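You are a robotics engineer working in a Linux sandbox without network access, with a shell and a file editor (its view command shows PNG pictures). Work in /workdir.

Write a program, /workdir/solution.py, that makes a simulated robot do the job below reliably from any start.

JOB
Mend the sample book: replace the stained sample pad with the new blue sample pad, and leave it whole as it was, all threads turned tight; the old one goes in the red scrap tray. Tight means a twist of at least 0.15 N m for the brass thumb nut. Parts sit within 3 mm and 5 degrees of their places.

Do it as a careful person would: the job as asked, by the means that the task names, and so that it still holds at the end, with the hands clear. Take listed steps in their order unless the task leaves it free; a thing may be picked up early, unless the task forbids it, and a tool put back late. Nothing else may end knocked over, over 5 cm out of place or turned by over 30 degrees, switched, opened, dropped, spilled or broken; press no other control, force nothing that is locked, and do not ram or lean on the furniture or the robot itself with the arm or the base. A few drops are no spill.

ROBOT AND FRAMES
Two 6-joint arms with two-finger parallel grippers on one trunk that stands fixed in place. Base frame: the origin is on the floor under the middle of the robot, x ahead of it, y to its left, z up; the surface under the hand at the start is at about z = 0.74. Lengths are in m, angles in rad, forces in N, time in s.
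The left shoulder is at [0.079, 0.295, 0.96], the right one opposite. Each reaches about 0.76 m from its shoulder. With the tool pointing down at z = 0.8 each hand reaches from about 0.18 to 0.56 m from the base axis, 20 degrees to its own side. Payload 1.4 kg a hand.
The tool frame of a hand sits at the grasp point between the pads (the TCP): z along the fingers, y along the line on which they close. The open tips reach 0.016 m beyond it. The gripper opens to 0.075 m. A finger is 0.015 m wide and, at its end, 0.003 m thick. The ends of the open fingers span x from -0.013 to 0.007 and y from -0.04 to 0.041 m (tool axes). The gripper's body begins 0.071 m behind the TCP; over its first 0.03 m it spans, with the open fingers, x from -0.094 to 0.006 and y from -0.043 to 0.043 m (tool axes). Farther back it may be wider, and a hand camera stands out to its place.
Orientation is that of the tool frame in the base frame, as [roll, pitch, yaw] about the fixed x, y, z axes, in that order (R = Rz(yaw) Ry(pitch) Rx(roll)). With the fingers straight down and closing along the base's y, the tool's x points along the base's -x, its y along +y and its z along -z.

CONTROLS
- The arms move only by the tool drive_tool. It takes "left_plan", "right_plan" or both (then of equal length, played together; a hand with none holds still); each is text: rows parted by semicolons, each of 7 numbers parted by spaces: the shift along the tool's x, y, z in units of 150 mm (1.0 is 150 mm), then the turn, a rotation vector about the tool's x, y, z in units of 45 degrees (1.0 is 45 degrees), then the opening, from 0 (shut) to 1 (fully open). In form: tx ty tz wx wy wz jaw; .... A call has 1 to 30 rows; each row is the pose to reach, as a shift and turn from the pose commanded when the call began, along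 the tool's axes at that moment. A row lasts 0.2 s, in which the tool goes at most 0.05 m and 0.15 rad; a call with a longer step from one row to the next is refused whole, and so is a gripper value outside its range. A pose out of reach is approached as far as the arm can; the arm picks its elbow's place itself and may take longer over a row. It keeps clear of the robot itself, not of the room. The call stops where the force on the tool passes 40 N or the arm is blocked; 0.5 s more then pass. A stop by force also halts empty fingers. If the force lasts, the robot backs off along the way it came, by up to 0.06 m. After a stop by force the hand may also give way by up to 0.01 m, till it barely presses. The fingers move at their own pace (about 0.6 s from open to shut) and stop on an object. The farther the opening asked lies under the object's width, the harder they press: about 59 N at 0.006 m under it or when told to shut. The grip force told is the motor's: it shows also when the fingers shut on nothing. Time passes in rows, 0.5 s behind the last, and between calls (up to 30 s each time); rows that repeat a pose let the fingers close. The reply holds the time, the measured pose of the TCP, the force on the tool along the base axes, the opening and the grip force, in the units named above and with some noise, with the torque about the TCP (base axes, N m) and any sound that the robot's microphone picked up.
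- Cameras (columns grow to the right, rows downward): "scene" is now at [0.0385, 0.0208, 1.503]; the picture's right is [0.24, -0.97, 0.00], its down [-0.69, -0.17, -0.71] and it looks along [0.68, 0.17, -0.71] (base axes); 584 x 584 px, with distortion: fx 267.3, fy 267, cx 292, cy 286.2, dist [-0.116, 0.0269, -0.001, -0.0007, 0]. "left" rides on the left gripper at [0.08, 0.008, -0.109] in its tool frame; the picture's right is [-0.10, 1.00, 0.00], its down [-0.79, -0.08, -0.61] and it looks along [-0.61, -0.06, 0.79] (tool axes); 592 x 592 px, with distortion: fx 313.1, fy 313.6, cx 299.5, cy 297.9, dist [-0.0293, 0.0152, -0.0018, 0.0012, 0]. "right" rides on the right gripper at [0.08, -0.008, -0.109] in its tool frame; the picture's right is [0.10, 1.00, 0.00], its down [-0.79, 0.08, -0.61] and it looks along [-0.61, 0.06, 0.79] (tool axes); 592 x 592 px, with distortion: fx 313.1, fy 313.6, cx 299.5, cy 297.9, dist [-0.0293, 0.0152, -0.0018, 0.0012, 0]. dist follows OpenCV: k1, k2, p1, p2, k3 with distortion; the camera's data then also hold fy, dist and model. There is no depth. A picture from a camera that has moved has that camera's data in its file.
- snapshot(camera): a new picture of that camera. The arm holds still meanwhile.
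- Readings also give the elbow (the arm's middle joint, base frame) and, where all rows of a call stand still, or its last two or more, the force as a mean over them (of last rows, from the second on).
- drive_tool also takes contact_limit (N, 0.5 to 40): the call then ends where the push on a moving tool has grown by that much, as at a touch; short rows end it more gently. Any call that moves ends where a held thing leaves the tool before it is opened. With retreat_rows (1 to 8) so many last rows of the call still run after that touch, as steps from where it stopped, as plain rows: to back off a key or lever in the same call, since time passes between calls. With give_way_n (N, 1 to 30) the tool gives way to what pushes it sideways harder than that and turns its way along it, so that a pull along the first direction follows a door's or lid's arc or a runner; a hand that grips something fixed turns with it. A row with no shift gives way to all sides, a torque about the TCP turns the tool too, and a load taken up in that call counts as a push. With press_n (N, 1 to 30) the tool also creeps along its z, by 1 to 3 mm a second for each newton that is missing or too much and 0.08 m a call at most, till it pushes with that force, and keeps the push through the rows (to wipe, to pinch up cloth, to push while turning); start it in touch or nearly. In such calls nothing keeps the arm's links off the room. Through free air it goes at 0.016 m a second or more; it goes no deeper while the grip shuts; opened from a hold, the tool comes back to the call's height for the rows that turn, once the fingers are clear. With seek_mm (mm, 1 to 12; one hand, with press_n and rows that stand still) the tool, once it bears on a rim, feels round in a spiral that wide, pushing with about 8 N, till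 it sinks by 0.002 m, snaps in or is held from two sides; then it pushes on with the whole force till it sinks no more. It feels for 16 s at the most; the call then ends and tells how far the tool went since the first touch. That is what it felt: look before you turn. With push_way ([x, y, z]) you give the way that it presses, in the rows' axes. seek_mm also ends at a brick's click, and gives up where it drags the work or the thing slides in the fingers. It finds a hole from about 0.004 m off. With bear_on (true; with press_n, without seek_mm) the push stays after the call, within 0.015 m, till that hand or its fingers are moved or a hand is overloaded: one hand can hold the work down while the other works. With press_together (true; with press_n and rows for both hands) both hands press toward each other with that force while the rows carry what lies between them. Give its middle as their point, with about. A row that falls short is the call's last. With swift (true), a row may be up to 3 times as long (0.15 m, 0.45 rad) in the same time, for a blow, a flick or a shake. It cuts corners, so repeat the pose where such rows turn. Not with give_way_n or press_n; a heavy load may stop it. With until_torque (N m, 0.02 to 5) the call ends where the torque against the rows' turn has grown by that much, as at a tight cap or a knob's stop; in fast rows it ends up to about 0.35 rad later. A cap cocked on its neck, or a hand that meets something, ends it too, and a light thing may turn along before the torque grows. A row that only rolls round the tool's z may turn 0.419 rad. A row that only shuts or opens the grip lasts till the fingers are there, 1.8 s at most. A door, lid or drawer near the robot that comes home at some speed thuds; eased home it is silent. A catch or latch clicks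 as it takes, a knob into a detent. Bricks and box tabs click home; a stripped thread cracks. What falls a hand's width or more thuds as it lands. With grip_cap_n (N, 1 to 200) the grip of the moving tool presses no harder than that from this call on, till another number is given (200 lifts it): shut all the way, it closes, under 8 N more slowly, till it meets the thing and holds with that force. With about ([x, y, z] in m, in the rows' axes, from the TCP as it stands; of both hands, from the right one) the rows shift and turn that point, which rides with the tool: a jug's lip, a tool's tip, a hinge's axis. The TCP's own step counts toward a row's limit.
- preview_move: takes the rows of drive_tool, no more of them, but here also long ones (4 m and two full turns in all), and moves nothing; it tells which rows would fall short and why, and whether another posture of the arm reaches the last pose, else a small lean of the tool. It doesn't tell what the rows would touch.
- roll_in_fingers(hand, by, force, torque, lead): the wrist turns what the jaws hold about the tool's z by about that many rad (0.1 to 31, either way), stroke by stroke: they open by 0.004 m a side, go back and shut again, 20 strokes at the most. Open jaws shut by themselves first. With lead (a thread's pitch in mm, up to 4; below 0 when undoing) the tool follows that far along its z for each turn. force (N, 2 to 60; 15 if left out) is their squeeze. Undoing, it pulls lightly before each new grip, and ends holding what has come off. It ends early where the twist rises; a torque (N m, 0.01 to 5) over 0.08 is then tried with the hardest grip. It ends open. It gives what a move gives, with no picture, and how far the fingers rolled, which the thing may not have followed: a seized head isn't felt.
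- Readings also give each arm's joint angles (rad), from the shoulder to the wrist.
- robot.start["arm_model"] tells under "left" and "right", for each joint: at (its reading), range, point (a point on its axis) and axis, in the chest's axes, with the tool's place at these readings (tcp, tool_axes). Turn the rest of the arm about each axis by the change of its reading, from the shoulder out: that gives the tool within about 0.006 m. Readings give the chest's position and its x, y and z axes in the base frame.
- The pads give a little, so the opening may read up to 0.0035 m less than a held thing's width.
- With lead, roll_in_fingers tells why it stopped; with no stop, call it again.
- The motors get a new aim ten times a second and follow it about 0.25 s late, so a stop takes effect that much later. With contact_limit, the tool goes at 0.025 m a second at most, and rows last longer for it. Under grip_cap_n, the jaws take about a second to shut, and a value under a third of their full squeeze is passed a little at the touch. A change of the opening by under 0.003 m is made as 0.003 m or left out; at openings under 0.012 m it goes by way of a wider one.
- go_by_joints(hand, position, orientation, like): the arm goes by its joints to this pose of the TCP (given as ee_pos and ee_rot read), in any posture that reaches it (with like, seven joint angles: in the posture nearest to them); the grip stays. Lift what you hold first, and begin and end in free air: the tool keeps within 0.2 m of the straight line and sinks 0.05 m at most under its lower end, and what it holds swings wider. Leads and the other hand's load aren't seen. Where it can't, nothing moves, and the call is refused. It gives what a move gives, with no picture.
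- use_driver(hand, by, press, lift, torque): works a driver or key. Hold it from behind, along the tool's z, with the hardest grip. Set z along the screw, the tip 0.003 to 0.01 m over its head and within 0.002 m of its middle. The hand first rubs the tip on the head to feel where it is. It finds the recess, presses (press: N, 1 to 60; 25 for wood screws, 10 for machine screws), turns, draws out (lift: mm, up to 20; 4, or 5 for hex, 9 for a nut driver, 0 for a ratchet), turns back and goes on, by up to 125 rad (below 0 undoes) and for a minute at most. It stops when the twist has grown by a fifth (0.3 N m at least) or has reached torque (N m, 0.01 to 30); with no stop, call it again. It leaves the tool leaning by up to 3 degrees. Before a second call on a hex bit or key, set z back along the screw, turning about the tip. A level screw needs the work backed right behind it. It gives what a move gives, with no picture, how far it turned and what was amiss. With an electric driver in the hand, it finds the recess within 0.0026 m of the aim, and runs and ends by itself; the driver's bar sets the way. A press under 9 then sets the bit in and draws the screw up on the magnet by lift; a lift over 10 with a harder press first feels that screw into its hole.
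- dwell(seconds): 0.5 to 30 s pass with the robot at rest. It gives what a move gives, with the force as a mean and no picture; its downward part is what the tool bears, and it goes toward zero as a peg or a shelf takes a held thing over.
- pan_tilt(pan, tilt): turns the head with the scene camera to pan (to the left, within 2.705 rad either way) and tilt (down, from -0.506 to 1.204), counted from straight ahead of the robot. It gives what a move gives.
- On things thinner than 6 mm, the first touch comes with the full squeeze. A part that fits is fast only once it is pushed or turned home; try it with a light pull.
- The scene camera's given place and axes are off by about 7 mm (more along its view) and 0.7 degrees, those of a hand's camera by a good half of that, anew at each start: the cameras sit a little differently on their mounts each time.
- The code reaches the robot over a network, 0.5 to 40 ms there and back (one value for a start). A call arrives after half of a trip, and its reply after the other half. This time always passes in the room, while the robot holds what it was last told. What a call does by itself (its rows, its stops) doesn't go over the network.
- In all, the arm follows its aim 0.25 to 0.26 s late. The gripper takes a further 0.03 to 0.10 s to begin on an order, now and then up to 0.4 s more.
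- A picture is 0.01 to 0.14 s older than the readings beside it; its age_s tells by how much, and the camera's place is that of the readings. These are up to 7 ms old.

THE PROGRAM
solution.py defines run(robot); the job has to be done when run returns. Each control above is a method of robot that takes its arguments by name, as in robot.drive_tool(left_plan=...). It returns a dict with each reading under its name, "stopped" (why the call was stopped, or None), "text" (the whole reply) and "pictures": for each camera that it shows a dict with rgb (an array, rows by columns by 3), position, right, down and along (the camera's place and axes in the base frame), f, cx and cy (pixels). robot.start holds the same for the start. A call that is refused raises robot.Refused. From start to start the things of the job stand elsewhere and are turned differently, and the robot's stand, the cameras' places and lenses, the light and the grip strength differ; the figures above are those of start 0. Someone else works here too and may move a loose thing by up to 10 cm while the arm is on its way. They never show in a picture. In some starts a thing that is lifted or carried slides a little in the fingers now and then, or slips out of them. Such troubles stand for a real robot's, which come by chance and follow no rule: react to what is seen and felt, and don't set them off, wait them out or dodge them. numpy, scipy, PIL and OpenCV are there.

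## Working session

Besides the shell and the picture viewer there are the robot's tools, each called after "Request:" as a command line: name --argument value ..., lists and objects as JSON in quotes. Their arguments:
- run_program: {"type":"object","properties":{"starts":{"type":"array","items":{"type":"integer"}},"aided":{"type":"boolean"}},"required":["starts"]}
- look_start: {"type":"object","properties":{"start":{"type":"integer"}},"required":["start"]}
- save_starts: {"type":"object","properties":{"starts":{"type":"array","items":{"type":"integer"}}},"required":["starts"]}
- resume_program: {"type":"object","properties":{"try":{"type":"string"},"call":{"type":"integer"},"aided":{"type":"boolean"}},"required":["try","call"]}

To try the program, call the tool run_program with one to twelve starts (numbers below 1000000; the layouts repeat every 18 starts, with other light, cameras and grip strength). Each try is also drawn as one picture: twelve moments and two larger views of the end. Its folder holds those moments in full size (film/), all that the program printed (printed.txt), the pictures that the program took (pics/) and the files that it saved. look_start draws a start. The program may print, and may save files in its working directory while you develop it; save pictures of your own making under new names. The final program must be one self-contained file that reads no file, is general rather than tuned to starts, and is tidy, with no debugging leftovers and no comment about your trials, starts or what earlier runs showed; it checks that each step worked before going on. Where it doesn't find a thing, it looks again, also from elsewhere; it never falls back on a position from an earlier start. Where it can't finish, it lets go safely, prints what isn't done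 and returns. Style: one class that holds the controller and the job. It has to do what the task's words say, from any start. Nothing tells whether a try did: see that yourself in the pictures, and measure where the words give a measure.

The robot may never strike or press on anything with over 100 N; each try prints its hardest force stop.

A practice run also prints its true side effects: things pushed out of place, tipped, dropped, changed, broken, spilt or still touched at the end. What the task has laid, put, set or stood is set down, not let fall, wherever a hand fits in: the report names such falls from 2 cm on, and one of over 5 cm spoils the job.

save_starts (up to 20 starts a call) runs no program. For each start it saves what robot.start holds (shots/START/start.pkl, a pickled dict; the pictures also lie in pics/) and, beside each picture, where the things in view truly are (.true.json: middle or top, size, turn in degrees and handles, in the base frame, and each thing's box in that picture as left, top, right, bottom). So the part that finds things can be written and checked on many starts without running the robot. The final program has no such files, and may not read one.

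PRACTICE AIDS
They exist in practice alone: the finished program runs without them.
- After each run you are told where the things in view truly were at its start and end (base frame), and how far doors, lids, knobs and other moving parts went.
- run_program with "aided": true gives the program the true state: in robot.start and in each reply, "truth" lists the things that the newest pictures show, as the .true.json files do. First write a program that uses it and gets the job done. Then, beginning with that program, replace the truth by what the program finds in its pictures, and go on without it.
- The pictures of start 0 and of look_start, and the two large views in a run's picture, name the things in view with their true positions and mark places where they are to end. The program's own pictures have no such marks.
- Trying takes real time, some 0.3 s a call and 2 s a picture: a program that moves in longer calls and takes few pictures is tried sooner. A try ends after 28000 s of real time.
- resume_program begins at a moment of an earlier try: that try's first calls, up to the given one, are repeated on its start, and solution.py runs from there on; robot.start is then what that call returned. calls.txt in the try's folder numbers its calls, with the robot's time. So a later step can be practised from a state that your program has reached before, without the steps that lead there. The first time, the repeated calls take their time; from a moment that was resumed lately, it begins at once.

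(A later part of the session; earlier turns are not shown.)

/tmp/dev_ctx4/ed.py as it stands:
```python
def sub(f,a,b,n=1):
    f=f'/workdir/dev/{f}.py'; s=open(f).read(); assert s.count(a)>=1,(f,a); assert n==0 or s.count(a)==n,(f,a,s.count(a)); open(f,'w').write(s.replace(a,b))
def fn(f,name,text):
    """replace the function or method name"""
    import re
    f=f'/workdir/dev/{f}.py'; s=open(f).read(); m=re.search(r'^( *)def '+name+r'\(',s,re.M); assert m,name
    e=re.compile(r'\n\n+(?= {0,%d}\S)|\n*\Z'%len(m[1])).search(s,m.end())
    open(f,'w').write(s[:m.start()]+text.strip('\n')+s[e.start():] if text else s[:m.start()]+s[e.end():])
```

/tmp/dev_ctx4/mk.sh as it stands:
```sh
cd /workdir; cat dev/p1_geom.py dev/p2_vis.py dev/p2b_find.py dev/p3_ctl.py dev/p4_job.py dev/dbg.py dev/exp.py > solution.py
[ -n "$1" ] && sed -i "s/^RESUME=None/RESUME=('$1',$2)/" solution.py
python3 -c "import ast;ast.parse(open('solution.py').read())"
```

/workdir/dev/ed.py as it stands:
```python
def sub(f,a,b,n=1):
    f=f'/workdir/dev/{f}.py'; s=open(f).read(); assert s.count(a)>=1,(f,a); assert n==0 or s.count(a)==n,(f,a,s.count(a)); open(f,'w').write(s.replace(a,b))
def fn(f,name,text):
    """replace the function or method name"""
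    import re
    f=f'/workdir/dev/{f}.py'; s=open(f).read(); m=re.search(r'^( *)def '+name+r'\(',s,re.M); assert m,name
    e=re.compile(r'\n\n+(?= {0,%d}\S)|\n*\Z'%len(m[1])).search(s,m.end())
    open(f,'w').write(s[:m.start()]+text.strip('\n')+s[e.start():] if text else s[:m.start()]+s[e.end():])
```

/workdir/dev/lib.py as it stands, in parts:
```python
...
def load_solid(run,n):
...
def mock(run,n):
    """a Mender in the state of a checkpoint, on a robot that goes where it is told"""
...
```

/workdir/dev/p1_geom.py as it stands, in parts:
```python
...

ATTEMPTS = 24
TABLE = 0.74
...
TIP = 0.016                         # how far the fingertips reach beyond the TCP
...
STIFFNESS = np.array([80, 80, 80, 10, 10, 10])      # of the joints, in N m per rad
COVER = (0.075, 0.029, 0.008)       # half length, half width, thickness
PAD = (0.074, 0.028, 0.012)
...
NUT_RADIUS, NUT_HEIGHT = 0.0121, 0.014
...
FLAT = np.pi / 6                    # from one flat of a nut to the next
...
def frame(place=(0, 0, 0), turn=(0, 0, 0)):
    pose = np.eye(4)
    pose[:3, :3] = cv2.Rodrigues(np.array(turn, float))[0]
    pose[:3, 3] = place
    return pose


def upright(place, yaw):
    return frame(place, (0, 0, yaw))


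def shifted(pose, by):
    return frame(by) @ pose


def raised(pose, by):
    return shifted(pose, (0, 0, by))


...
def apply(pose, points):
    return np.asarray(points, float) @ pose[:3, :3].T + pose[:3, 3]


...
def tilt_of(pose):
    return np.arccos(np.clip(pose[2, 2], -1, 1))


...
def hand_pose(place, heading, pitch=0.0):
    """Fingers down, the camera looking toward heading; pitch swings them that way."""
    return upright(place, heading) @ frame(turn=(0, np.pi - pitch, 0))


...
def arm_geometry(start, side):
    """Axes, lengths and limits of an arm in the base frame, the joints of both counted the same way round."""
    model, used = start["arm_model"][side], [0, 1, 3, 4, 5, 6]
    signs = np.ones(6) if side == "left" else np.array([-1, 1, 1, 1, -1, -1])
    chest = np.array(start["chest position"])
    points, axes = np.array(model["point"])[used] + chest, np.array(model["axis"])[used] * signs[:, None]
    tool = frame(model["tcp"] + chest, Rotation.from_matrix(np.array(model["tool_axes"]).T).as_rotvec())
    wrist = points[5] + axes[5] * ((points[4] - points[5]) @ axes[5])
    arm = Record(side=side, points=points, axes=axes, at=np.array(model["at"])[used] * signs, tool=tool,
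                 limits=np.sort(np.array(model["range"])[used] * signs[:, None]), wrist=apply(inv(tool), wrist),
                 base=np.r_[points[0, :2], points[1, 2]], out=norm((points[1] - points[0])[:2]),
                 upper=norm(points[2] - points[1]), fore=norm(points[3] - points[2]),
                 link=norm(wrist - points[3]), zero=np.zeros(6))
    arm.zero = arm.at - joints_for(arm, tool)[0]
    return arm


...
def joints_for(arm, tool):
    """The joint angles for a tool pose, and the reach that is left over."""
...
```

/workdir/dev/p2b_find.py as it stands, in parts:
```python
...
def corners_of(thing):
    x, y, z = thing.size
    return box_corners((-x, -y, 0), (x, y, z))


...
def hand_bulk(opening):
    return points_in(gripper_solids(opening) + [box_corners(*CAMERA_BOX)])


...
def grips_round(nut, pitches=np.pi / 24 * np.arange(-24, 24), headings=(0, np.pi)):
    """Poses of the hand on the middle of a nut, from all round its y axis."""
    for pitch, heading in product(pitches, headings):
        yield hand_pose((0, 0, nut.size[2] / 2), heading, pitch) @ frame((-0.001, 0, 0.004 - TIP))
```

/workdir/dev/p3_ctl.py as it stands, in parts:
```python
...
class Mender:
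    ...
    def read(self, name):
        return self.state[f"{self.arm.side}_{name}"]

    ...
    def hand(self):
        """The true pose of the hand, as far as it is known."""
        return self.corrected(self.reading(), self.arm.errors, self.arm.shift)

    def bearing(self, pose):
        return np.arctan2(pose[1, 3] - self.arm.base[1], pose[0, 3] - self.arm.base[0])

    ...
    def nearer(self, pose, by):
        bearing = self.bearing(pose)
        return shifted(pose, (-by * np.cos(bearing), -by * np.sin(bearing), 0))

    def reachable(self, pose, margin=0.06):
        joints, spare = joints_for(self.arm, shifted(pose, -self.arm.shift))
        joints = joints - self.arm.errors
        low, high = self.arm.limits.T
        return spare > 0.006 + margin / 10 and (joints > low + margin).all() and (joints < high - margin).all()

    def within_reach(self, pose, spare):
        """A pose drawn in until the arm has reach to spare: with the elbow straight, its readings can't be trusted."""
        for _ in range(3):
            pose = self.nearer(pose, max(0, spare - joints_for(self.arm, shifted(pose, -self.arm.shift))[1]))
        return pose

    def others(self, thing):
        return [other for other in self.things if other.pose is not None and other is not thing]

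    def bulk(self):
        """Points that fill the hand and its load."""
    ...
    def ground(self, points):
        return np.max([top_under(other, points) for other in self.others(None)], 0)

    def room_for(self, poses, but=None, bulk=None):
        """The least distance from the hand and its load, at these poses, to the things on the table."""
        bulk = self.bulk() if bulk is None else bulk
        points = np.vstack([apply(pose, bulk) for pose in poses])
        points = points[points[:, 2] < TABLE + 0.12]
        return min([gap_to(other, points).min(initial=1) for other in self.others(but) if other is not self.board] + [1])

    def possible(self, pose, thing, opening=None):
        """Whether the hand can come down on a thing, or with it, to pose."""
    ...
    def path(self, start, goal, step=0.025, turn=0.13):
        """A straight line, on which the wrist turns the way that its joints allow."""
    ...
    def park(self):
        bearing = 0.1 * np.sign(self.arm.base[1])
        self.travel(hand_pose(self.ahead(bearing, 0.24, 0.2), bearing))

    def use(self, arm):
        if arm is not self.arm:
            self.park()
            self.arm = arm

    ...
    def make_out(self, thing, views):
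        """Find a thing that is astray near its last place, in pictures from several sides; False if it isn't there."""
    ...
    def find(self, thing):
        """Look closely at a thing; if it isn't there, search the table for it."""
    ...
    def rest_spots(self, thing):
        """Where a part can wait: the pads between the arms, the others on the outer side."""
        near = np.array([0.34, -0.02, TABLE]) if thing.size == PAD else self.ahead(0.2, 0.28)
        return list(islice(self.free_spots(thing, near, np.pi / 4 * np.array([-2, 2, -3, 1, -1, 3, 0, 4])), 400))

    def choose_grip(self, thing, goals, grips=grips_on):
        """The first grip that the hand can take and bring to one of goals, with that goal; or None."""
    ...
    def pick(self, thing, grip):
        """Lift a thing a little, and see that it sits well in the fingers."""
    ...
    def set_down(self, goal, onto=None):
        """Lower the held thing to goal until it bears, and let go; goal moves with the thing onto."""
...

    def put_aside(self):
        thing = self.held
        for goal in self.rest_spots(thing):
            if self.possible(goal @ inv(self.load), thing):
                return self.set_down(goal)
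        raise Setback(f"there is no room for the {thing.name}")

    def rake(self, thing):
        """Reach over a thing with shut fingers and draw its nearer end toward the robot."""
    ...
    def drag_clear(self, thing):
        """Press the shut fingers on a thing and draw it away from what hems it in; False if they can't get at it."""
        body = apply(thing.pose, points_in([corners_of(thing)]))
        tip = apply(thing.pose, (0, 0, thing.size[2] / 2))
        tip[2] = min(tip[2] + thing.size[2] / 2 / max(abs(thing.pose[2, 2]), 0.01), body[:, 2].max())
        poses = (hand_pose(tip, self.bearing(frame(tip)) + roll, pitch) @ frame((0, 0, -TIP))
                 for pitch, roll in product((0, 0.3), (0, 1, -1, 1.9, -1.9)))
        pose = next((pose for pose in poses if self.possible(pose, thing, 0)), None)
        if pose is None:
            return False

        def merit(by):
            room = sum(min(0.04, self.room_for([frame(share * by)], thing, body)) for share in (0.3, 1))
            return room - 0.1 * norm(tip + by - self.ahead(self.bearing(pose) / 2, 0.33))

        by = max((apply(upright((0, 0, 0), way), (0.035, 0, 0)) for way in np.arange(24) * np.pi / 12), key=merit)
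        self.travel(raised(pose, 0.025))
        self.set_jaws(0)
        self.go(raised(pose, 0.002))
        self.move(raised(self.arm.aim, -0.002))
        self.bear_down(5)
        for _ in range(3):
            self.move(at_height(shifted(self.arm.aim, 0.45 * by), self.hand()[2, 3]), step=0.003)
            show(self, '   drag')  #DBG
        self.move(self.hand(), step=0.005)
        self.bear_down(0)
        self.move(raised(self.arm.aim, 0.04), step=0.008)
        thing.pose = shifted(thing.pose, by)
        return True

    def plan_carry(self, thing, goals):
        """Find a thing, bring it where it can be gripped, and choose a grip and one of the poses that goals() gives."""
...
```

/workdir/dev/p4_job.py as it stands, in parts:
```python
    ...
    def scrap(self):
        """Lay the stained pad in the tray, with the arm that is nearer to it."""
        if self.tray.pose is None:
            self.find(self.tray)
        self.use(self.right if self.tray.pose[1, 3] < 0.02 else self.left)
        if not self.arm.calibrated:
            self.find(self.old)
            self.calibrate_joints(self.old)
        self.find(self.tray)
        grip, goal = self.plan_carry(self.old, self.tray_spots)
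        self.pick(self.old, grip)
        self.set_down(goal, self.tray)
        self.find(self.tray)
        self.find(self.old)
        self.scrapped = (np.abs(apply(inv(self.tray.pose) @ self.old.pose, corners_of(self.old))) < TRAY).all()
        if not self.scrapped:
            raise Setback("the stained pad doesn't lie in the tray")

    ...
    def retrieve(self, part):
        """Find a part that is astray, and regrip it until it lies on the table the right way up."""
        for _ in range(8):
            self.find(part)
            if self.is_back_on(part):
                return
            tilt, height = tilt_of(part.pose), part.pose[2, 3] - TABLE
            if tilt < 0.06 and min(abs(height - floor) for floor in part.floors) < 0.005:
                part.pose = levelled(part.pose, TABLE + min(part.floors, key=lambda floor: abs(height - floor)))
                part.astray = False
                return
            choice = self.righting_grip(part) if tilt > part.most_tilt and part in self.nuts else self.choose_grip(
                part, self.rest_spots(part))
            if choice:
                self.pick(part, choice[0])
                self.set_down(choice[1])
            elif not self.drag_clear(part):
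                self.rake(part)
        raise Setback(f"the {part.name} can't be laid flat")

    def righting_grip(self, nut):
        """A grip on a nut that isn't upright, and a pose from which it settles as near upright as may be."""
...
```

```bash
cd /workdir/dev; cat > /tmp/e1.py <<'E'
from ed import *
sub('p1_geom','''    arm.zero = arm.at - joints_for(arm, tool)[0]
''','''    arm.zero = arm.at - joints_for(arm, tool)[0]
    arm.limits[0] = -SWING, SWING
''')
sub('p1_geom','COVER = (0.075,','SWING = 1.18                        # how far an arm turns about its base before it meets the trunk\nCOVER = (0.075,')
fn('p3_ctl','within_reach','''
    def within_reach(self, pose, spare):
        """A pose drawn in until the arm has reach to spare: with the elbow straight, its readings can't be trusted."""
        arm = self.arm
        for _ in range(3):
            joints, left_over = joints_for(arm, shifted(pose, -arm.shift))
            excess = joints[0] - np.clip(joints[0], 0.05 - SWING, SWING - 0.05)
            pose = upright(arm.base, excess) @ frame(-arm.base) @ self.nearer(pose, max(0, spare - left_over))
        return pose
''')
sub('p3_ctl','bearing = 0.1 * np.sign(self.arm.base[1])','bearing = 0.25 * np.sign(self.arm.base[1])')
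fn('p3_ctl','put_aside','''
    def put_aside(self):
        """Lay the held thing on a free spot or, failing that, on what lies under it."""
        thing, here = self.held, self.hand() @ self.load
        corners = apply(here, corners_of(thing))
        beneath = raised(here, (self.ground(corners) - corners[:, 2]).max())
        self.set_down(next((goal for goal in self.rest_spots(thing) if self.possible(goal @ inv(self.load), thing)), beneath))
''')
sub('p3_ctl','''        poses = (hand_pose(tip, self.bearing(frame(tip)) + roll, pitch) @ frame((0, 0, -TIP))
                 for pitch, roll in product((0, 0.3), (0, 1, -1, 1.9, -1.9)))
''','''        ways = np.array([0, 1, -1, 2, -2, 3, -3, 4]) * np.pi / 4
        poses = (hand_pose(tip, self.bearing(frame(tip)) + way, lean) @ upright((0, 0, -TIP), way + roll / 1.5)
                 for lean, way, roll in product((0, 0.25, 0.45), ways, ways))
''')
sub('p4_job','''        self.use(self.right if self.tray.pose[1, 3] < 0.02 else self.left)
        if not self.arm.calibrated:
''','''        arm = self.right if self.tray.pose[1, 3] < 0.02 else self.left
        if arm is self.right and self.old.pose[1, 3] > 0.06:
            self.use(self.left)
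            grip, goal = self.plan_carry(self.old, lambda: self.rest_spots(self.old))
            self.pick(self.old, grip)
            self.set_down(goal)
        self.use(arm)
        if not arm.calibrated:
''')
sub('p4_job','''        for _ in range(8):
            self.find(part)
''','''        for _ in range(8):
            self.use(self.right if self.right.calibrated and part is self.old and part.pose[1, 3] < 0.03 else self.left)
            self.find(part)
''')
E
PYTHONPATH=. python3 /tmp/e1.py; cd ..; cat > /tmp/t.py <<'E'
import sys,time; sys.path.insert(0,'dev')
from lib import *
for run,n in (('028_start68',3),('028_start69',2),('028_start76',1),('028_start76',4),('028_start78',2),('028_start63',18),('028_start64',4),('028_start64',5)):
    d=load_solid(run,n)
    cks=[int(l.split()[-2]) for l in open(f'runs/{run}/log.txt').read().split(f'solid{n} ')[0].split('\n') if l.startswith('CHECKPOINT')]
    m=mock(run,cks[-1]); m.inland=d['inland']; part=[t for t in m.things if t.name==d['name']][0]; part.pose=d['pose']
    import lib; lib.keep_views=lambda *a:None
    t0=time.time(); ok=m.make_out(part,d['views']); t1=time.time()
    tilt=tilt_of(part.pose)
    ch=m.righting_grip(part) if tilt>part.most_tilt and part in m.nuts else m.choose_grip(part,m.rest_spots(part))
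    print(run,n,ok,f'tilt {np.degrees(tilt):.0f}',ch and (f'lean {180-np.degrees(tilt_of(part.pose@ch[0])):.0f}',ch[0][:3,3],f'goal tilt {np.degrees(tilt_of(ch[1])):.0f}',ch[1][:3,3]),f'{t1-t0:.1f} {time.time()-t1:.1f}s')
E
python3 /tmp/t.py 2>&1 | grep -v hole
```

```text
    solid second nut 0.90 [392.4 175.8 803.6] -65 157
028_start68 3 True tilt 0 ('lean 0', array([0.   , 0.   , 0.018]), 'goal tilt 0', array([0.33 , 0.354, 0.74 ])) 2.4 0.0s
    solid second nut 0.90 [368.6 119.5 805.2] -179 53
028_start69 2 True tilt 53 ('lean 30', array([0.006, 0.   , 0.018]), 'goal tilt 9', array([0.329, 0.353, 0.741])) 2.4 0.7s
    solid second nut 0.71 [358.  148.5 805.1] 45 96
028_start76 1 True tilt 96 None 2.3 0.9s
    solid second nut 0.87 [351.7 238.4 747. ] -167 169
028_start76 4 True tilt 180 None 2.3 2.4s
    solid second nut 0.85 [373.2 164.4 801.1] 68 163
028_start78 2 True tilt 180 ('lean 38', array([-0.008,  0.   , -0.002]), 'goal tilt 101', array([0.325, 0.349, 0.754])) 2.2 1.5s
    solid first nut 0.89 [335.  354.5 752.4] -1 87
028_start63 18 True tilt 87 ('lean 42', array([-0.009,  0.   ,  0.015]), 'goal tilt 9', array([0.33 , 0.353, 0.741])) 2.2 1.0s
    solid stained pad 0.97 [383.8 193.2 792.3] -106 148
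028_start64 4 True tilt 36 ('lean 36', array([0.   , 0.   , 0.017]), 'goal tilt 0', array([ 0.318, -0.03 ,  0.74 ])) 0.9 0.1s
    solid stained pad 0.97 [361.2 196.  777.6] -100 5
028_start64 5 True tilt 1 ('lean 1', array([0.   , 0.   , 0.017]), 'goal tilt 0', array([ 0.318, -0.03 ,  0.74 ])) 0.9 0.1s
```

```bash
cd /workdir; cat >> dev/lib.py <<'E'
def mock_solid(run,n):
    """a mock Mender that has just made out solid n"""
    d=load_solid(run,n)
    cks=[int(l.split()[-2]) for l in open(f'/workdir/runs/{run}/log.txt').read().split(f'solid{n} ')[0].split('\n') if l.startswith('CHECKPOINT')]
    m=mock(run,cks[-1]); m.inland=d['inland']; part=[t for t in m.things if t.name==d['name']][0]; part.pose=d['pose']
    globals()['keep_views']=globals()['show']=lambda *a:None
    return m,part,m.make_out(part,d['views']),d
E
cat > /tmp/t.py <<'E'
import sys,time; sys.path.insert(0,'dev')
from lib import *
m,nut,ok,d=mock_solid('028_start76',1)
print(m.posts,apply(inv(m.book.pose),nut.pose[:3,3]))
for g in grips_round(nut):
    p=nut.pose@g
    if p[2,2]<-.7: print(f'{180-np.degrees(tilt_of(p)):.0f}',joints_for(m.arm,p)[0].round(2),m.reachable(p),m.possible(p,nut),m.room_for([p],nut,hand_bulk(.045).clip(None,(1,1,.006))))
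m,nut,ok,d=mock_solid('028_start76',4); p0=nut.pose
print(apply(inv(m.book.pose),nut.pose[:3,3]),m.drag_clear(nut),(nut.pose-p0)[:3,3],[f'{180-np.degrees(tilt_of(p[-1])):.0f}' for p in m.paths][:3])
E
python3 /tmp/t.py 2>&1 | grep -v hole
```

```text
    solid second nut 0.71 [358.  148.5 805.1] 45 96
{0} [ 0.066 -0.008  0.065]
39 [ 0.59  1.3   0.74  1.77  1.74 -0.21] False False -9.66797743407466e-05
32 [ 0.58  1.12  1.01  1.55  1.72 -0.24] False False 0.0015091715084170516
24 [ 0.57  0.97  1.22  1.36  1.69 -0.27] True True 0.0031877317311371223
17 [ 0.56  0.83  1.41  1.18  1.66 -0.29] True True 0.005809282569758045
9 [ 0.54  0.7   1.59  1.01  1.62 -0.32] True True 0.0077697910043039164
2 [ 0.52  0.58  1.75  0.84  1.58 -0.34] True True 0.009669461021690806
6 [ 0.5   0.47  1.9   0.68  1.54 -0.36] True True 0.010367929333614023
13 [ 0.47  0.37  2.05  0.51  1.48 -0.38] True True 0.010655660112215682
21 [ 0.45  0.28  2.2   0.33  1.43 -0.39] True True 0.010848969990577374
28 [ 0.41  0.2   2.34  0.15  1.36 -0.4 ] True True 0.011254309746132896
36 [ 0.38  0.15  2.47 -0.04  1.29 -0.41] True True 0.011732086021453359
43 [ 0.34  0.12  2.6  -0.25  1.22 -0.4 ] True True 0.01218649213262506
43 [ 0.17  0.32  2.85 -0.64  1.12  2.59] False False 0.0037514953016335936
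36 [ 0.21  0.2   2.76 -0.34  1.21  2.59] False False 0.00728675264630901
28 [ 0.26  0.15  2.66 -0.08  1.3   2.59] False False 0.01004524642518417
21 [0.3  0.14 2.55 0.14 1.38 2.61] False False 0.010987789152986649
13 [0.34 0.17 2.42 0.34 1.46 2.63] False False 0.01065136057002718
6 [0.38 0.23 2.29 0.53 1.53 2.66] False False 0.010424828719468204
2 [0.42 0.31 2.15 0.71 1.59 2.7 ] False False 0.010011988134783045
9 [0.45 0.4  2.01 0.88 1.64 2.73] False False 0.009241794581019203
17 [0.48 0.5  1.86 1.06 1.68 2.77] False False 0.008380591408818916
24 [0.5  0.62 1.7  1.23 1.72 2.81] False False 0.00744833395102068
32 [0.53 0.74 1.53 1.4  1.75 2.85] False False 0.006460973391197833
39 [0.54 0.87 1.35 1.58 1.77 2.89] False False 0.0054354037422770785
    solid second nut 0.87 [351.7 238.4 747. ] -167 169
[-0.023 -0.043  0.014] True [-0.034  0.009  0.   ] ['14', '14', '14']
```

```bash
cd /workdir/dev; cat > /tmp/e1.py <<'E'
from ed import *
fn('p2b_find','grips_round','''
def grips_round(nut, pitches=np.pi / 24 * np.arange(-24, 24)):
    """Poses of the hand on the middle of a nut, from all round its y axis."""
    return [hand_pose((0, 0, nut.size[2] / 2), 0, pitch) @ frame((-0.001, 0, 0.004 - TIP)) for pitch in pitches]
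''')
fn('p4_job','righting_grip','''
    def righting_grip(self, nut):
        """A grip on a nut that isn't upright, and a pose from which it settles as near upright as may be."""
        swing, lie = grips_round(nut, (-0.53, 0.79)), nut.pose
        spots = [spot for spot in self.rest_spots(nut) if all(self.possible(spot @ grip, nut) for grip in swing)][:8]
        for tilt, way, spin in product((0.15, 0.35, 1.57, 1.77, 1.87, np.pi), (1, -1), np.arange(12) * FLAT):
            nut.pose = lie @ upright((0, 0, 0), spin)
            height = NUT_RADIUS * np.sin(tilt) + NUT_HEIGHT / 2 * abs(np.cos(tilt)) - 0.001
            attitude = frame((0, 0, height), (0, way * tilt, 0)) @ frame((0, 0, -NUT_HEIGHT / 2))
            choice = abs(nut.pose[2, 1]) < 0.2 and self.choose_grip(nut, [spot @ attitude for spot in spots], grips_round)
            if choice:
                return choice
        return None
''')
E
PYTHONPATH=. python3 /tmp/e1.py; cd ..; cat > /tmp/t.py <<'E'
import sys,time; sys.path.insert(0,'dev')
from lib import *
for run,n in (('028_start69',2),('028_start76',1),('028_start78',2),('028_start63',18)):
    m,part,ok,d=mock_solid(run,n); t1=time.time()
    tilt=tilt_of(part.pose)
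    ch=m.righting_grip(part)
    print(run,n,ok,f'tilt {np.degrees(tilt):.0f}',ch and (f'lean {180-np.degrees(tilt_of(part.pose@ch[0])):.0f} -> {180-np.degrees(tilt_of(ch[1]@ch[0])):.0f}',f'goal tilt {np.degrees(tilt_of(ch[1])):.0f}',ch[1][:3,3]),f'{time.time()-t1:.1f}s')
E
python3 /tmp/t.py 2>&1 | grep -v "hole\|solid"; sed -i 's/^ATTEMPTS = 24/ATTEMPTS = 22/' dev/p1_geom.py; sh dev/mk.sh; python3 -m pyflakes solution.py 2>&1 | head; df -h /workdir | tail -1; du -sh runs
```

```text
028_start69 2 True tilt 53 ('lean 30 -> 31', 'goal tilt 9', array([0.329, 0.353, 0.741])) 0.7s
028_start76 1 True tilt 96 ('lean 51 -> 36', 'goal tilt 9', array([0.331, 0.367, 0.741])) 0.8s
028_start78 2 True tilt 180 ('lean 52 -> 38', 'goal tilt 90', array([0.335, 0.359, 0.751])) 1.5s
028_start63 18 True tilt 87 ('lean 42 -> 36', 'goal tilt 9', array([0.33 , 0.353, 0.741])) 1.0s
python3.13: No module named pyflakes
/dev/vda        252G  9.5G   72G  12% /
8.0G	runs
```

Request:
run_program --starts '[79,80,81,82,83,84,85,86,87,88,89,94]' --aided true

```text
start 79: the program ran to its end; ended at 2207 s after 1457 calls; force stops 0; side effects: none; picture: runs/029_start79/film.png
truly, at the start (base frame, m): sample book middle [0.495, 0.141, 0.77], turned -82.0 degrees; red sample pad middle [0.495, 0.141, 0.754], turned -82.0 degrees; green sample pad middle [0.495, 0.141, 0.766], turned -82.0 degrees; blue sample pad middle [0.545, 0.324, 0.758], turned 98.0 degrees; front cover middle [0.495, 0.141, 0.788], turned -82.0 degrees; brass thumb nut middle [0.504, 0.193, 0.799], turned -82.0 degrees; brass thumb nut middle [0.518, 0.094, 0.799], turned -82.0 degrees; stained sample pad middle [0.495, 0.141, 0.778], turned -82.0 degrees; scrap tray top [0.534, -0.18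, 0.744], turned -115.0 degrees; red scrap tray middle [0.534, -0.18, 0.755], turned -115.0 degrees; spare pad board middle [0.53, 0.372, 0.746], turned -76.0 degrees
truly, at the end (base frame, m): sample book middle [0.493, 0.139, 0.77], turned -83.0 degrees; red sample pad middle [0.492, 0.139, 0.754], turned -83.0 degrees; green sample pad middle [0.492, 0.139, 0.766], turned -83.0 degrees; blue sample pad middle [0.493, 0.139, 0.778], turned -83.0 degrees; front cover middle [0.493, 0.14, 0.788], turned -83.0 degrees; brass thumb nut middle [0.502, 0.191, 0.799], turned -76.0 degrees; brass thumb nut middle [0.515, 0.091, 0.799], turned 5.0 degrees; stained sample pad middle [0.535, -0.178, 0.75], turned 65.0 degrees; scrap tray top [0.534, -0.18, 0.744], turned -115.0 degrees; spare pad board middle [0.53, 0.372, 0.746], turned -76.0 degrees; red scrap tray middle [0.534, -0.18, 0.755], turned -115.0 degrees

start 80: the program ran to its end; ended at 5818 s after 3766 calls; force stops 0; side effects: none; picture: runs/029_start80/film.png
truly, at the start (base frame, m): sample book middle [0.512, 0.101, 0.77], turned -96.0 degrees; red sample pad middle [0.512, 0.101, 0.754], turned -96.0 degrees; green sample pad middle [0.512, 0.101, 0.766], turned -96.0 degrees; blue sample pad middle [0.657, 0.252, 0.758], turned -91.0 degrees; front cover middle [0.512, 0.101, 0.788], turned -96.0 degrees; brass thumb nut middle [0.533, 0.149, 0.799], turned -96.0 degrees; brass thumb nut middle [0.522, 0.05, 0.799], turned -96.0 degrees; stained sample pad middle [0.512, 0.101, 0.778], turned -96.0 degrees; red scrap tray middle [0.591, -0.194, 0.755], turned -62.0 degrees; spare pad board middle [0.642, 0.236, 0.746], turned -90.0 degrees
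truly, at the end (base frame, m): sample book middle [0.363, 0.156, 0.77], turned -111.0 degrees; red sample pad middle [0.362, 0.156, 0.754], turned -111.0 degrees; green sample pad middle [0.362, 0.156, 0.766], turned -111.0 degrees; blue sample pad middle [0.657, 0.252, 0.758], turned -91.0 degrees; front cover middle [0.301, 0.17, 0.744], turned -114.0 degrees; brass thumb nut middle [0.413, 0.233, 0.747], turned 93.0 degrees; brass thumb nut middle [0.329, 0.354, 0.747], turned -180.0 degrees; stained sample pad middle [0.378, -0.051, 0.746], turned -135.0 degrees; scrap tray top [0.591, -0.194, 0.744], turned -62.0 degrees; red scrap tray middle [0.591, -0.194, 0.755], turned -62.0 degrees; spare pad board middle [0.642, 0.236, 0.746], turned -90.0 degrees

start 81: the program ran to its end; ended at 2613 s after 1658 calls; force stops 0; side effects: none; picture: runs/029_start81/film.png
truly, at the start (base frame, m): sample book middle [0.557, 0.114, 0.77], turned -125.0 degrees; red sample pad middle [0.557, 0.114, 0.754], turned -125.0 degrees; green sample pad middle [0.557, 0.114, 0.766], turned -125.0 degrees; blue sample pad middle [0.494, 0.287, 0.758], turned -83.0 degrees; front cover middle [0.557, 0.114, 0.788], turned -125.0 degrees; brass thumb nut middle [0.599, 0.145, 0.799], turned -125.0 degrees; brass thumb nut middle [0.542, 0.063, 0.799], turned -125.0 degrees; stained sample pad middle [0.557, 0.114, 0.778], turned -125.0 degrees; scrap tray top [0.499, -0.152, 0.744], turned -117.0 degrees; red scrap tray middle [0.499, -0.152, 0.755], turned -117.0 degrees; spare pad board middle [0.484, 0.386, 0.746], turned -90.0 degrees
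truly, at the end (base frame, m): sample book middle [0.554, 0.112, 0.77], turned -125.0 degrees; red sample pad middle [0.554, 0.113, 0.754], turned -125.0 degrees; green sample pad middle [0.554, 0.112, 0.766], turned -125.0 degrees; blue sample pad middle [0.554, 0.113, 0.778], turned -125.0 degrees; front cover middle [0.554, 0.113, 0.788], turned -125.0 degrees; brass thumb nut middle [0.596, 0.144, 0.799], turned 99.0 degrees; brass thumb nut middle [0.538, 0.062, 0.799], turned 138.0 degrees; stained sample pad middle [0.499, -0.155, 0.75], turned 62.0 degrees; scrap tray top [0.499, -0.152, 0.744], turned -117.0 degrees; spare pad board middle [0.484, 0.386, 0.746], turned -90.0 degrees; red scrap tray middle [0.499, -0.152, 0.755], turned -117.0 degrees

start 82: the program ran to its end; ended at 2127 s after 1438 calls; force stops 0; side effects: none; picture: runs/029_start82/film.png
truly, at the start (base frame, m): sample book middle [0.421, 0.186, 0.77], turned -100.0 degrees; red sample pad middle [0.421, 0.186, 0.754], turned -100.0 degrees; green sample pad middle [0.421, 0.186, 0.766], turned -100.0 degrees; blue sample pad middle [0.588, 0.508, 0.758], turned -109.0 degrees; front cover middle [0.421, 0.186, 0.788], turned -100.0 degrees; brass thumb nut middle [0.446, 0.233, 0.799], turned -100.0 degrees; brass thumb nut middle [0.428, 0.134, 0.799], turned -100.0 degrees; stained sample pad middle [0.421, 0.186, 0.778], turned -100.0 degrees; scrap tray top [0.481, -0.068, 0.744], turned -100.0 degrees; red scrap tray middle [0.481, -0.068, 0.755], turned -100.0 degrees
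truly, at the end (base frame, m): sample book middle [0.418, 0.186, 0.77], turned -100.0 degrees; red sample pad middle [0.419, 0.186, 0.754], turned -100.0 degrees; green sample pad middle [0.419, 0.186, 0.766], turned -100.0 degrees; blue sample pad middle [0.419, 0.186, 0.778], turned -100.0 degrees; front cover middle [0.418, 0.186, 0.788], turned -100.0 degrees; brass thumb nut middle [0.443, 0.233, 0.799], turned 176.0 degrees; brass thumb nut middle [0.425, 0.134, 0.799], turned -5.0 degrees; stained sample pad middle [0.484, -0.069, 0.75], turned -100.0 degrees; scrap tray top [0.481, -0.068, 0.744], turned -100.0 degrees; spare pad board middle [0.567, 0.511, 0.746], turned -92.0 degrees; red scrap tray middle [0.481, -0.068, 0.755], turned -100.0 degrees

start 83: the program ran to its end; ended at 1568 s after 994 calls; force stops 0; side effects: none; picture: runs/029_start83/film.png
truly, at the start (base frame, m): sample book middle [0.524, 0.238, 0.77], turned -43.0 degrees; red sample pad middle [0.524, 0.238, 0.754], turned -43.0 degrees; green sample pad middle [0.524, 0.238, 0.766], turned -43.0 degrees; blue sample pad middle [0.523, 0.393, 0.758], turned -29.0 degrees; front cover middle [0.524, 0.238, 0.788], turned -43.0 degrees; brass thumb nut middle [0.498, 0.284, 0.799], turned -43.0 degrees; brass thumb nut middle [0.571, 0.216, 0.799], turned -43.0 degrees; stained sample pad middle [0.524, 0.238, 0.778], turned -43.0 degrees; scrap tray top [0.484, -0.058, 0.744], turned -84.0 degrees; red scrap tray middle [0.484, -0.058, 0.755], turned -84.0 degrees; spare pad board middle [0.512, 0.429, 0.746], turned -89.0 degrees
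truly, at the end (base frame, m): sample book middle [0.392, 0.195, 0.77], turned -103.0 degrees; red sample pad middle [0.391, 0.195, 0.754], turned -103.0 degrees; green sample pad middle [0.392, 0.195, 0.766], turned -103.0 degrees; blue sample pad middle [0.392, 0.195, 0.778], turned -104.0 degrees; front cover middle [0.209, 0.257, 0.744], turned -91.0 degrees; brass thumb nut middle [0.319, 0.35, 0.747], turned 124.0 degrees; brass thumb nut middle [0.338, 0.199, 0.747], turned 105.0 degrees; stained sample pad middle [0.485, -0.057, 0.75], turned -84.0 degrees; scrap tray top [0.483, -0.058, 0.744], turned -84.0 degrees; spare pad board middle [0.512, 0.429, 0.746], turned -89.0 degrees; red scrap tray middle [0.483, -0.058, 0.755], turned -84.0 degrees

start 84: the program ran to its end; ended at 2563 s after 1612 calls; force stops 0; side effects: none; picture: runs/029_start84/film.png
truly, at the start (base frame, m): sample book middle [0.505, 0.163, 0.77], turned -74.0 degrees; red sample pad middle [0.505, 0.163, 0.754], turned -74.0 degrees; green sample pad middle [0.505, 0.163, 0.766], turned -74.0 degrees; blue sample pad middle [0.599, 0.358, 0.758], turned -93.0 degrees; front cover middle [0.505, 0.163, 0.788], turned -74.0 degrees; brass thumb nut middle [0.506, 0.216, 0.799], turned -74.0 degrees; brass thumb nut middle [0.535, 0.12, 0.799], turned -74.0 degrees; stained sample pad middle [0.505, 0.163, 0.778], turned -74.0 degrees; scrap tray top [0.556, -0.128, 0.744], turned -93.0 degrees; red scrap tray middle [0.556, -0.128, 0.755], turned -93.0 degrees; spare pad board middle [0.547, 0.38, 0.746], turned -82.0 degrees
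truly, at the end (base frame, m): sample book middle [0.502, 0.161, 0.77], turned -74.0 degrees; red sample pad middle [0.503, 0.161, 0.754], turned -74.0 degrees; green sample pad middle [0.503, 0.161, 0.766], turned -74.0 degrees; blue sample pad middle [0.503, 0.16, 0.778], turned -74.0 degrees; front cover middle [0.503, 0.161, 0.788], turned -74.0 degrees; brass thumb nut middle [0.504, 0.213, 0.799], turned 111.0 degrees; brass thumb nut middle [0.532, 0.117, 0.799], turned -170.0 degrees; stained sample pad middle [0.558, -0.133, 0.75], turned -93.0 degrees; scrap tray top [0.557, -0.128, 0.744], turned -93.0 degrees; spare pad board middle [0.547, 0.38, 0.746], turned -82.0 degrees; red scrap tray middle [0.557, -0.128, 0.755], turned -93.0 degrees

start 85: the program ran to its end; ended at 2927 s after 1952 calls; force stops 1, the hardest at 40 N; side effects: none; picture: runs/029_start85/film.png
truly, at the start (base frame, m): sample book middle [0.522, 0.099, 0.77], turned -124.0 degrees; red sample pad middle [0.522, 0.099, 0.754], turned -124.0 degrees; green sample pad middle [0.522, 0.099, 0.766], turned -124.0 degrees; blue sample pad middle [0.645, 0.417, 0.758], turned -173.0 degrees; front cover middle [0.522, 0.099, 0.788], turned -124.0 degrees; brass thumb nut middle [0.563, 0.132, 0.799], turned -124.0 degrees; brass thumb nut middle [0.507, 0.049, 0.799], turned -124.0 degrees; stained sample pad middle [0.522, 0.099, 0.778], turned -124.0 degrees; scrap tray top [0.609, -0.151, 0.744], turned -65.0 degrees; spare pad board middle [0.59, 0.375, 0.746], turned -96.0 degrees; red scrap tray middle [0.609, -0.151, 0.755], turned -65.0 degrees
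truly, at the end (base frame, m): sample book middle [0.519, 0.099, 0.77], turned -124.0 degrees; red sample pad middle [0.519, 0.099, 0.754], turned -123.0 degrees; green sample pad middle [0.519, 0.099, 0.766], turned -124.0 degrees; blue sample pad middle [0.519, 0.099, 0.778], turned -124.0 degrees; front cover middle [0.519, 0.099, 0.788], turned -124.0 degrees; brass thumb nut middle [0.56, 0.132, 0.799], turned 71.0 degrees; brass thumb nut middle [0.505, 0.049, 0.799], turned -13.0 degrees; stained sample pad middle [0.6, -0.123, 0.75], turned 160.0 degrees; scrap tray top [0.609, -0.151, 0.744], turned -65.0 degrees; spare pad board middle [0.59, 0.375, 0.746], turned -96.0 degrees; red scrap tray middle [0.609, -0.151, 0.755], turned -65.0 degrees

start 86: the program ran to its end; ended at 2199 s after 1520 calls; force stops 0; side effects: none; picture: runs/029_start86/film.png
truly, at the start (base frame, m): sample book middle [0.533, 0.109, 0.77], turned -67.0 degrees; red sample pad middle [0.533, 0.109, 0.754], turned -67.0 degrees; green sample pad middle [0.533, 0.109, 0.766], turned -67.0 degrees; blue sample pad middle [0.639, 0.277, 0.758], turned -135.0 degrees; front cover middle [0.533, 0.109, 0.788], turned -67.0 degrees; brass thumb nut middle [0.528, 0.161, 0.799], turned -67.0 degrees; brass thumb nut middle [0.567, 0.069, 0.799], turned -67.0 degrees; stained sample pad middle [0.533, 0.109, 0.778], turned -67.0 degrees; scrap tray top [0.602, -0.127, 0.744], turned -84.0 degrees; red scrap tray middle [0.602, -0.127, 0.755], turned -84.0 degrees; spare pad board middle [0.61, 0.372, 0.746], turned -79.0 degrees
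truly, at the end (base frame, m): sample book middle [0.531, 0.107, 0.77], turned -67.0 degrees; red sample pad middle [0.531, 0.107, 0.754], turned -68.0 degrees; green sample pad middle [0.531, 0.106, 0.766], turned -67.0 degrees; blue sample pad middle [0.531, 0.107, 0.778], turned -67.0 degrees; front cover middle [0.531, 0.108, 0.788], turned -67.0 degrees; brass thumb nut middle [0.526, 0.159, 0.799], turned 120.0 degrees; brass thumb nut middle [0.565, 0.067, 0.799], turned 124.0 degrees; stained sample pad middle [0.589, -0.114, 0.75], turned -98.0 degrees; scrap tray top [0.602, -0.127, 0.744], turned -84.0 degrees; spare pad board middle [0.61, 0.372, 0.746], turned -79.0 degrees; red scrap tray middle [0.602, -0.127, 0.755], turned -84.0 degrees

start 87: the program ran to its end; ended at 3216 s after 2047 calls; force stops 0; side effects: none; picture: runs/029_start87/film.png
truly, at the start (base frame, m): sample book middle [0.47, 0.135, 0.77], turned -36.0 degrees; red sample pad middle [0.47, 0.135, 0.754], turned -36.0 degrees; green sample pad middle [0.47, 0.135, 0.766], turned -36.0 degrees; blue sample pad middle [0.561, 0.314, 0.758], turned 143.0 degrees; front cover middle [0.47, 0.135, 0.788], turned -36.0 degrees; brass thumb nut middle [0.44, 0.178, 0.799], turned -36.0 degrees; brass thumb nut middle [0.52, 0.118, 0.799], turned -36.0 degrees; stained sample pad middle [0.47, 0.135, 0.778], turned -36.0 degrees; scrap tray top [0.506, -0.126, 0.744], turned -64.0 degrees; red scrap tray middle [0.506, -0.126, 0.755], turned -64.0 degrees; spare pad board middle [0.542, 0.362, 0.746], turned -67.0 degrees
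truly, at the end (base frame, m): sample book middle [0.467, 0.131, 0.77], turned -37.0 degrees; red sample pad middle [0.467, 0.132, 0.754], turned -37.0 degrees; green sample pad middle [0.467, 0.131, 0.766], turned -37.0 degrees; blue sample pad middle [0.467, 0.131, 0.778], turned -37.0 degrees; front cover middle [0.467, 0.132, 0.788], turned -37.0 degrees; brass thumb nut middle [0.437, 0.174, 0.799], turned 52.0 degrees; brass thumb nut middle [0.516, 0.114, 0.799], turned 67.0 degrees; stained sample pad middle [0.508, -0.128, 0.75], turned 116.0 degrees; scrap tray top [0.506, -0.126, 0.744], turned -64.0 degrees; spare pad board middle [0.542, 0.362, 0.746], turned -67.0 degrees; red scrap tray middle [0.506, -0.126, 0.755], turned -64.0 degrees

start 88: the program ran to its end; ended at 3636 s after 2668 calls; force stops 0; side effects: none; picture: runs/029_start88/film.png
truly, at the start (base frame, m): sample book middle [0.511, 0.114, 0.77], turned -79.0 degrees; red sample pad middle [0.511, 0.114, 0.754], turned -79.0 degrees; green sample pad middle [0.511, 0.114, 0.766], turned -79.0 degrees; blue sample pad middle [0.67, 0.317, 0.758], turned 41.0 degrees; front cover middle [0.511, 0.114, 0.788], turned -79.0 degrees; brass thumb nut middle [0.517, 0.166, 0.799], turned -79.0 degrees; brass thumb nut middle [0.536, 0.068, 0.799], turned -79.0 degrees; stained sample pad middle [0.511, 0.114, 0.778], turned -79.0 degrees; scrap tray top [0.612, -0.145, 0.744], turned -72.0 degrees; red scrap tray middle [0.612, -0.145, 0.755], turned -72.0 degrees
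truly, at the end (base frame, m): sample book middle [0.371, 0.165, 0.77], turned -111.0 degrees; red sample pad middle [0.371, 0.166, 0.754], turned -111.0 degrees; green sample pad middle [0.371, 0.166, 0.766], turned -111.0 degrees; blue sample pad middle [0.371, 0.165, 0.778], turned -111.0 degrees; front cover middle [0.371, 0.165, 0.788], turned -111.0 degrees; brass thumb nut middle [0.382, 0.261, 0.747], turned 33.0 degrees; brass thumb nut middle [0.404, 0.206, 0.799], turned -12.0 degrees; stained sample pad middle [0.619, -0.158, 0.75], turned -41.0 degrees; scrap tray top [0.614, -0.145, 0.744], turned -72.0 degrees; spare pad board middle [0.635, 0.351, 0.746], turned -96.0 degrees; red scrap tray middle [0.614, -0.145, 0.755], turned -72.0 degrees

start 89: the program ran to its end; ended at 2424 s after 1626 calls; force stops 0; side effects: none; picture: runs/029_start89/film.png
truly, at the start (base frame, m): sample book middle [0.452, 0.178, 0.77], turned -92.0 degrees; red sample pad middle [0.452, 0.178, 0.754], turned -92.0 degrees; green sample pad middle [0.452, 0.178, 0.766], turned -92.0 degrees; blue sample pad middle [0.502, 0.372, 0.758], turned 69.0 degrees; front cover middle [0.452, 0.178, 0.788], turned -92.0 degrees; brass thumb nut middle [0.469, 0.227, 0.799], turned -92.0 degrees; brass thumb nut middle [0.466, 0.127, 0.799], turned -92.0 degrees; stained sample pad middle [0.452, 0.178, 0.778], turned -92.0 degrees; scrap tray top [0.499, -0.16, 0.744], turned -68.0 degrees; red scrap tray middle [0.499, -0.16, 0.755], turned -68.0 degrees; spare pad board middle [0.482, 0.385, 0.746], turned -110.0 degrees
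truly, at the end (base frame, m): sample book middle [0.448, 0.177, 0.77], turned -92.0 degrees; red sample pad middle [0.448, 0.177, 0.754], turned -92.0 degrees; green sample pad middle [0.448, 0.177, 0.766], turned -92.0 degrees; blue sample pad middle [0.449, 0.177, 0.778], turned -92.0 degrees; front cover middle [0.449, 0.177, 0.788], turned -92.0 degrees; brass thumb nut middle [0.466, 0.226, 0.799], turned -51.0 degrees; brass thumb nut middle [0.462, 0.126, 0.799], turned -162.0 degrees; stained sample pad middle [0.504, -0.171, 0.75], turned 112.0 degrees; scrap tray top [0.499, -0.16, 0.744], turned -68.0 degrees; spare pad board middle [0.482, 0.385, 0.746], turned -110.0 degrees; red scrap tray middle [0.499, -0.16, 0.755], turned -68.0 degrees

start 94: the program ran to its end; ended at 2362 s after 1496 calls; force stops 1, the hardest at 40 N; side effects: scrap tray was pushed out of place; picture: runs/029_start94/film.png
truly, at the start (base frame, m): sample book middle [0.552, 0.236, 0.77], turned -146.0 degrees; red sample pad middle [0.552, 0.236, 0.754], turned -146.0 degrees; green sample pad middle [0.552, 0.236, 0.766], turned -146.0 degrees; blue sample pad middle [0.673, 0.596, 0.758], turned 151.0 degrees; front cover middle [0.552, 0.236, 0.788], turned -146.0 degrees; brass thumb nut middle [0.602, 0.251, 0.799], turned -146.0 degrees; brass thumb nut middle [0.52, 0.194, 0.799], turned -146.0 degrees; stained sample pad middle [0.552, 0.236, 0.778], turned -146.0 degrees; scrap tray top [0.631, 0.003, 0.744], turned -81.0 degrees; red scrap tray middle [0.631, 0.003, 0.755], turned -81.0 degrees
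truly, at the end (base frame, m): sample book middle [0.393, 0.218, 0.77], turned -109.0 degrees; red sample pad middle [0.392, 0.218, 0.754], turned -109.0 degrees; green sample pad middle [0.393, 0.218, 0.766], turned -108.0 degrees; blue sample pad middle [0.393, 0.217, 0.778], turned -109.0 degrees; front cover middle [0.392, 0.219, 0.788], turned -109.0 degrees; brass thumb nut middle [0.424, 0.26, 0.799], turned 151.0 degrees; brass thumb nut middle [0.36, 0.269, 0.747], turned 124.0 degrees; stained sample pad middle [0.593, -0.055, 0.75], turned -107.0 degrees; scrap tray top [0.588, -0.06, 0.744], turned -62.0 degrees; spare pad board middle [0.634, 0.51, 0.746], turned -92.0 degrees
```

```bash
cd /workdir; cat > dev/sb.sh <<'E'
#!/bin/sh
# sb.sh BATCH : setbacks other than slips, per run
for r in /workdir/runs/$1_*; do echo "== $(basename $r) drops $(grep -c ^DROP $r/log.txt) slips $(grep -c 'Setback.*slipped' $r/log.txt) drags $(grep -c '> drag_clear' $r/log.txt) rakes $(grep -c '> rake' $r/log.txt) surveys $(grep -c '> survey' $r/log.txt) $(grep 'mended\|Not done\|Error' $r/log.txt | cut -c1-60)"; grep "^Setback" $r/log.txt | grep -v slipped | cut -c10-110 | uniq -c; done
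E
sh dev/sb.sh 029
```

```text
== 029_start79 drops 9 slips 9 drags 0 rakes 0 surveys 2 The sample book is mended.
== 029_start80 drops 4 slips 4 drags 0 rakes 0 surveys 2 Not done: the stained pad isn't in the tray; the blue pad is
     18 the stained pad can't be laid flat.
== 029_start81 drops 9 slips 10 drags 0 rakes 0 surveys 2 The sample book is mended.
      3 the left arm stopped short: it was held back.
== 029_start82 drops 9 slips 9 drags 0 rakes 0 surveys 2 The sample book is mended.
== 029_start83 drops 7 slips 7 drags 1 rakes 0 surveys 2 Not done: the cover isn't on; the nuts haven't been tightene
      1 the cover isn't where it was.
     14 the left arm stopped short: it was held back.
== 029_start84 drops 8 slips 11 drags 1 rakes 0 surveys 3 The sample book is mended.
      1 the left arm stopped short: stopped in row 1 (left hand): the arm was blocked (hand on something outs
== 029_start85 drops 9 slips 9 drags 1 rakes 0 surveys 2 The sample book is mended.
      1 the left arm stopped short: stopped in row 1 (left hand): the force on the tool passed its limit at 4
      2 the stained pad can't be laid flat.
      2 the left arm stopped short: it was held back.
== 029_start86 drops 9 slips 9 drags 1 rakes 0 surveys 2 The sample book is mended.
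== 029_start87 drops 9 slips 9 drags 0 rakes 0 surveys 3 The sample book is mended.
      2 the fingers didn't get down to the first nut.
      3 the left arm stopped short: it was held back.
      1 the fingers didn't get down to the second nut.
== 029_start88 drops 9 slips 9 drags 66 rakes 0 surveys 2 Not done: the nuts haven't been tightened
     10 the stained pad can't be gripped where it lies.
      3 the second nut isn't where it was.
== 029_start89 drops 9 slips 9 drags 1 rakes 0 surveys 2 The sample book is mended.
      1 the blue pad isn't where it was.
      1 the second nut has shifted in the fingers.
== 029_start94 drops 9 slips 9 drags 19 rakes 1 surveys 2 Not done: the nuts haven't been tightened
      1 the left arm stopped short: it was held back.
      1 the second nut can't be gripped where it lies.
      4 the left arm stopped short: it was held back.
      1 the left arm stopped short: stopped in row 14 (left hand): the force on the tool passed its limit at 
      6 the left arm stopped short: it was held back.
```

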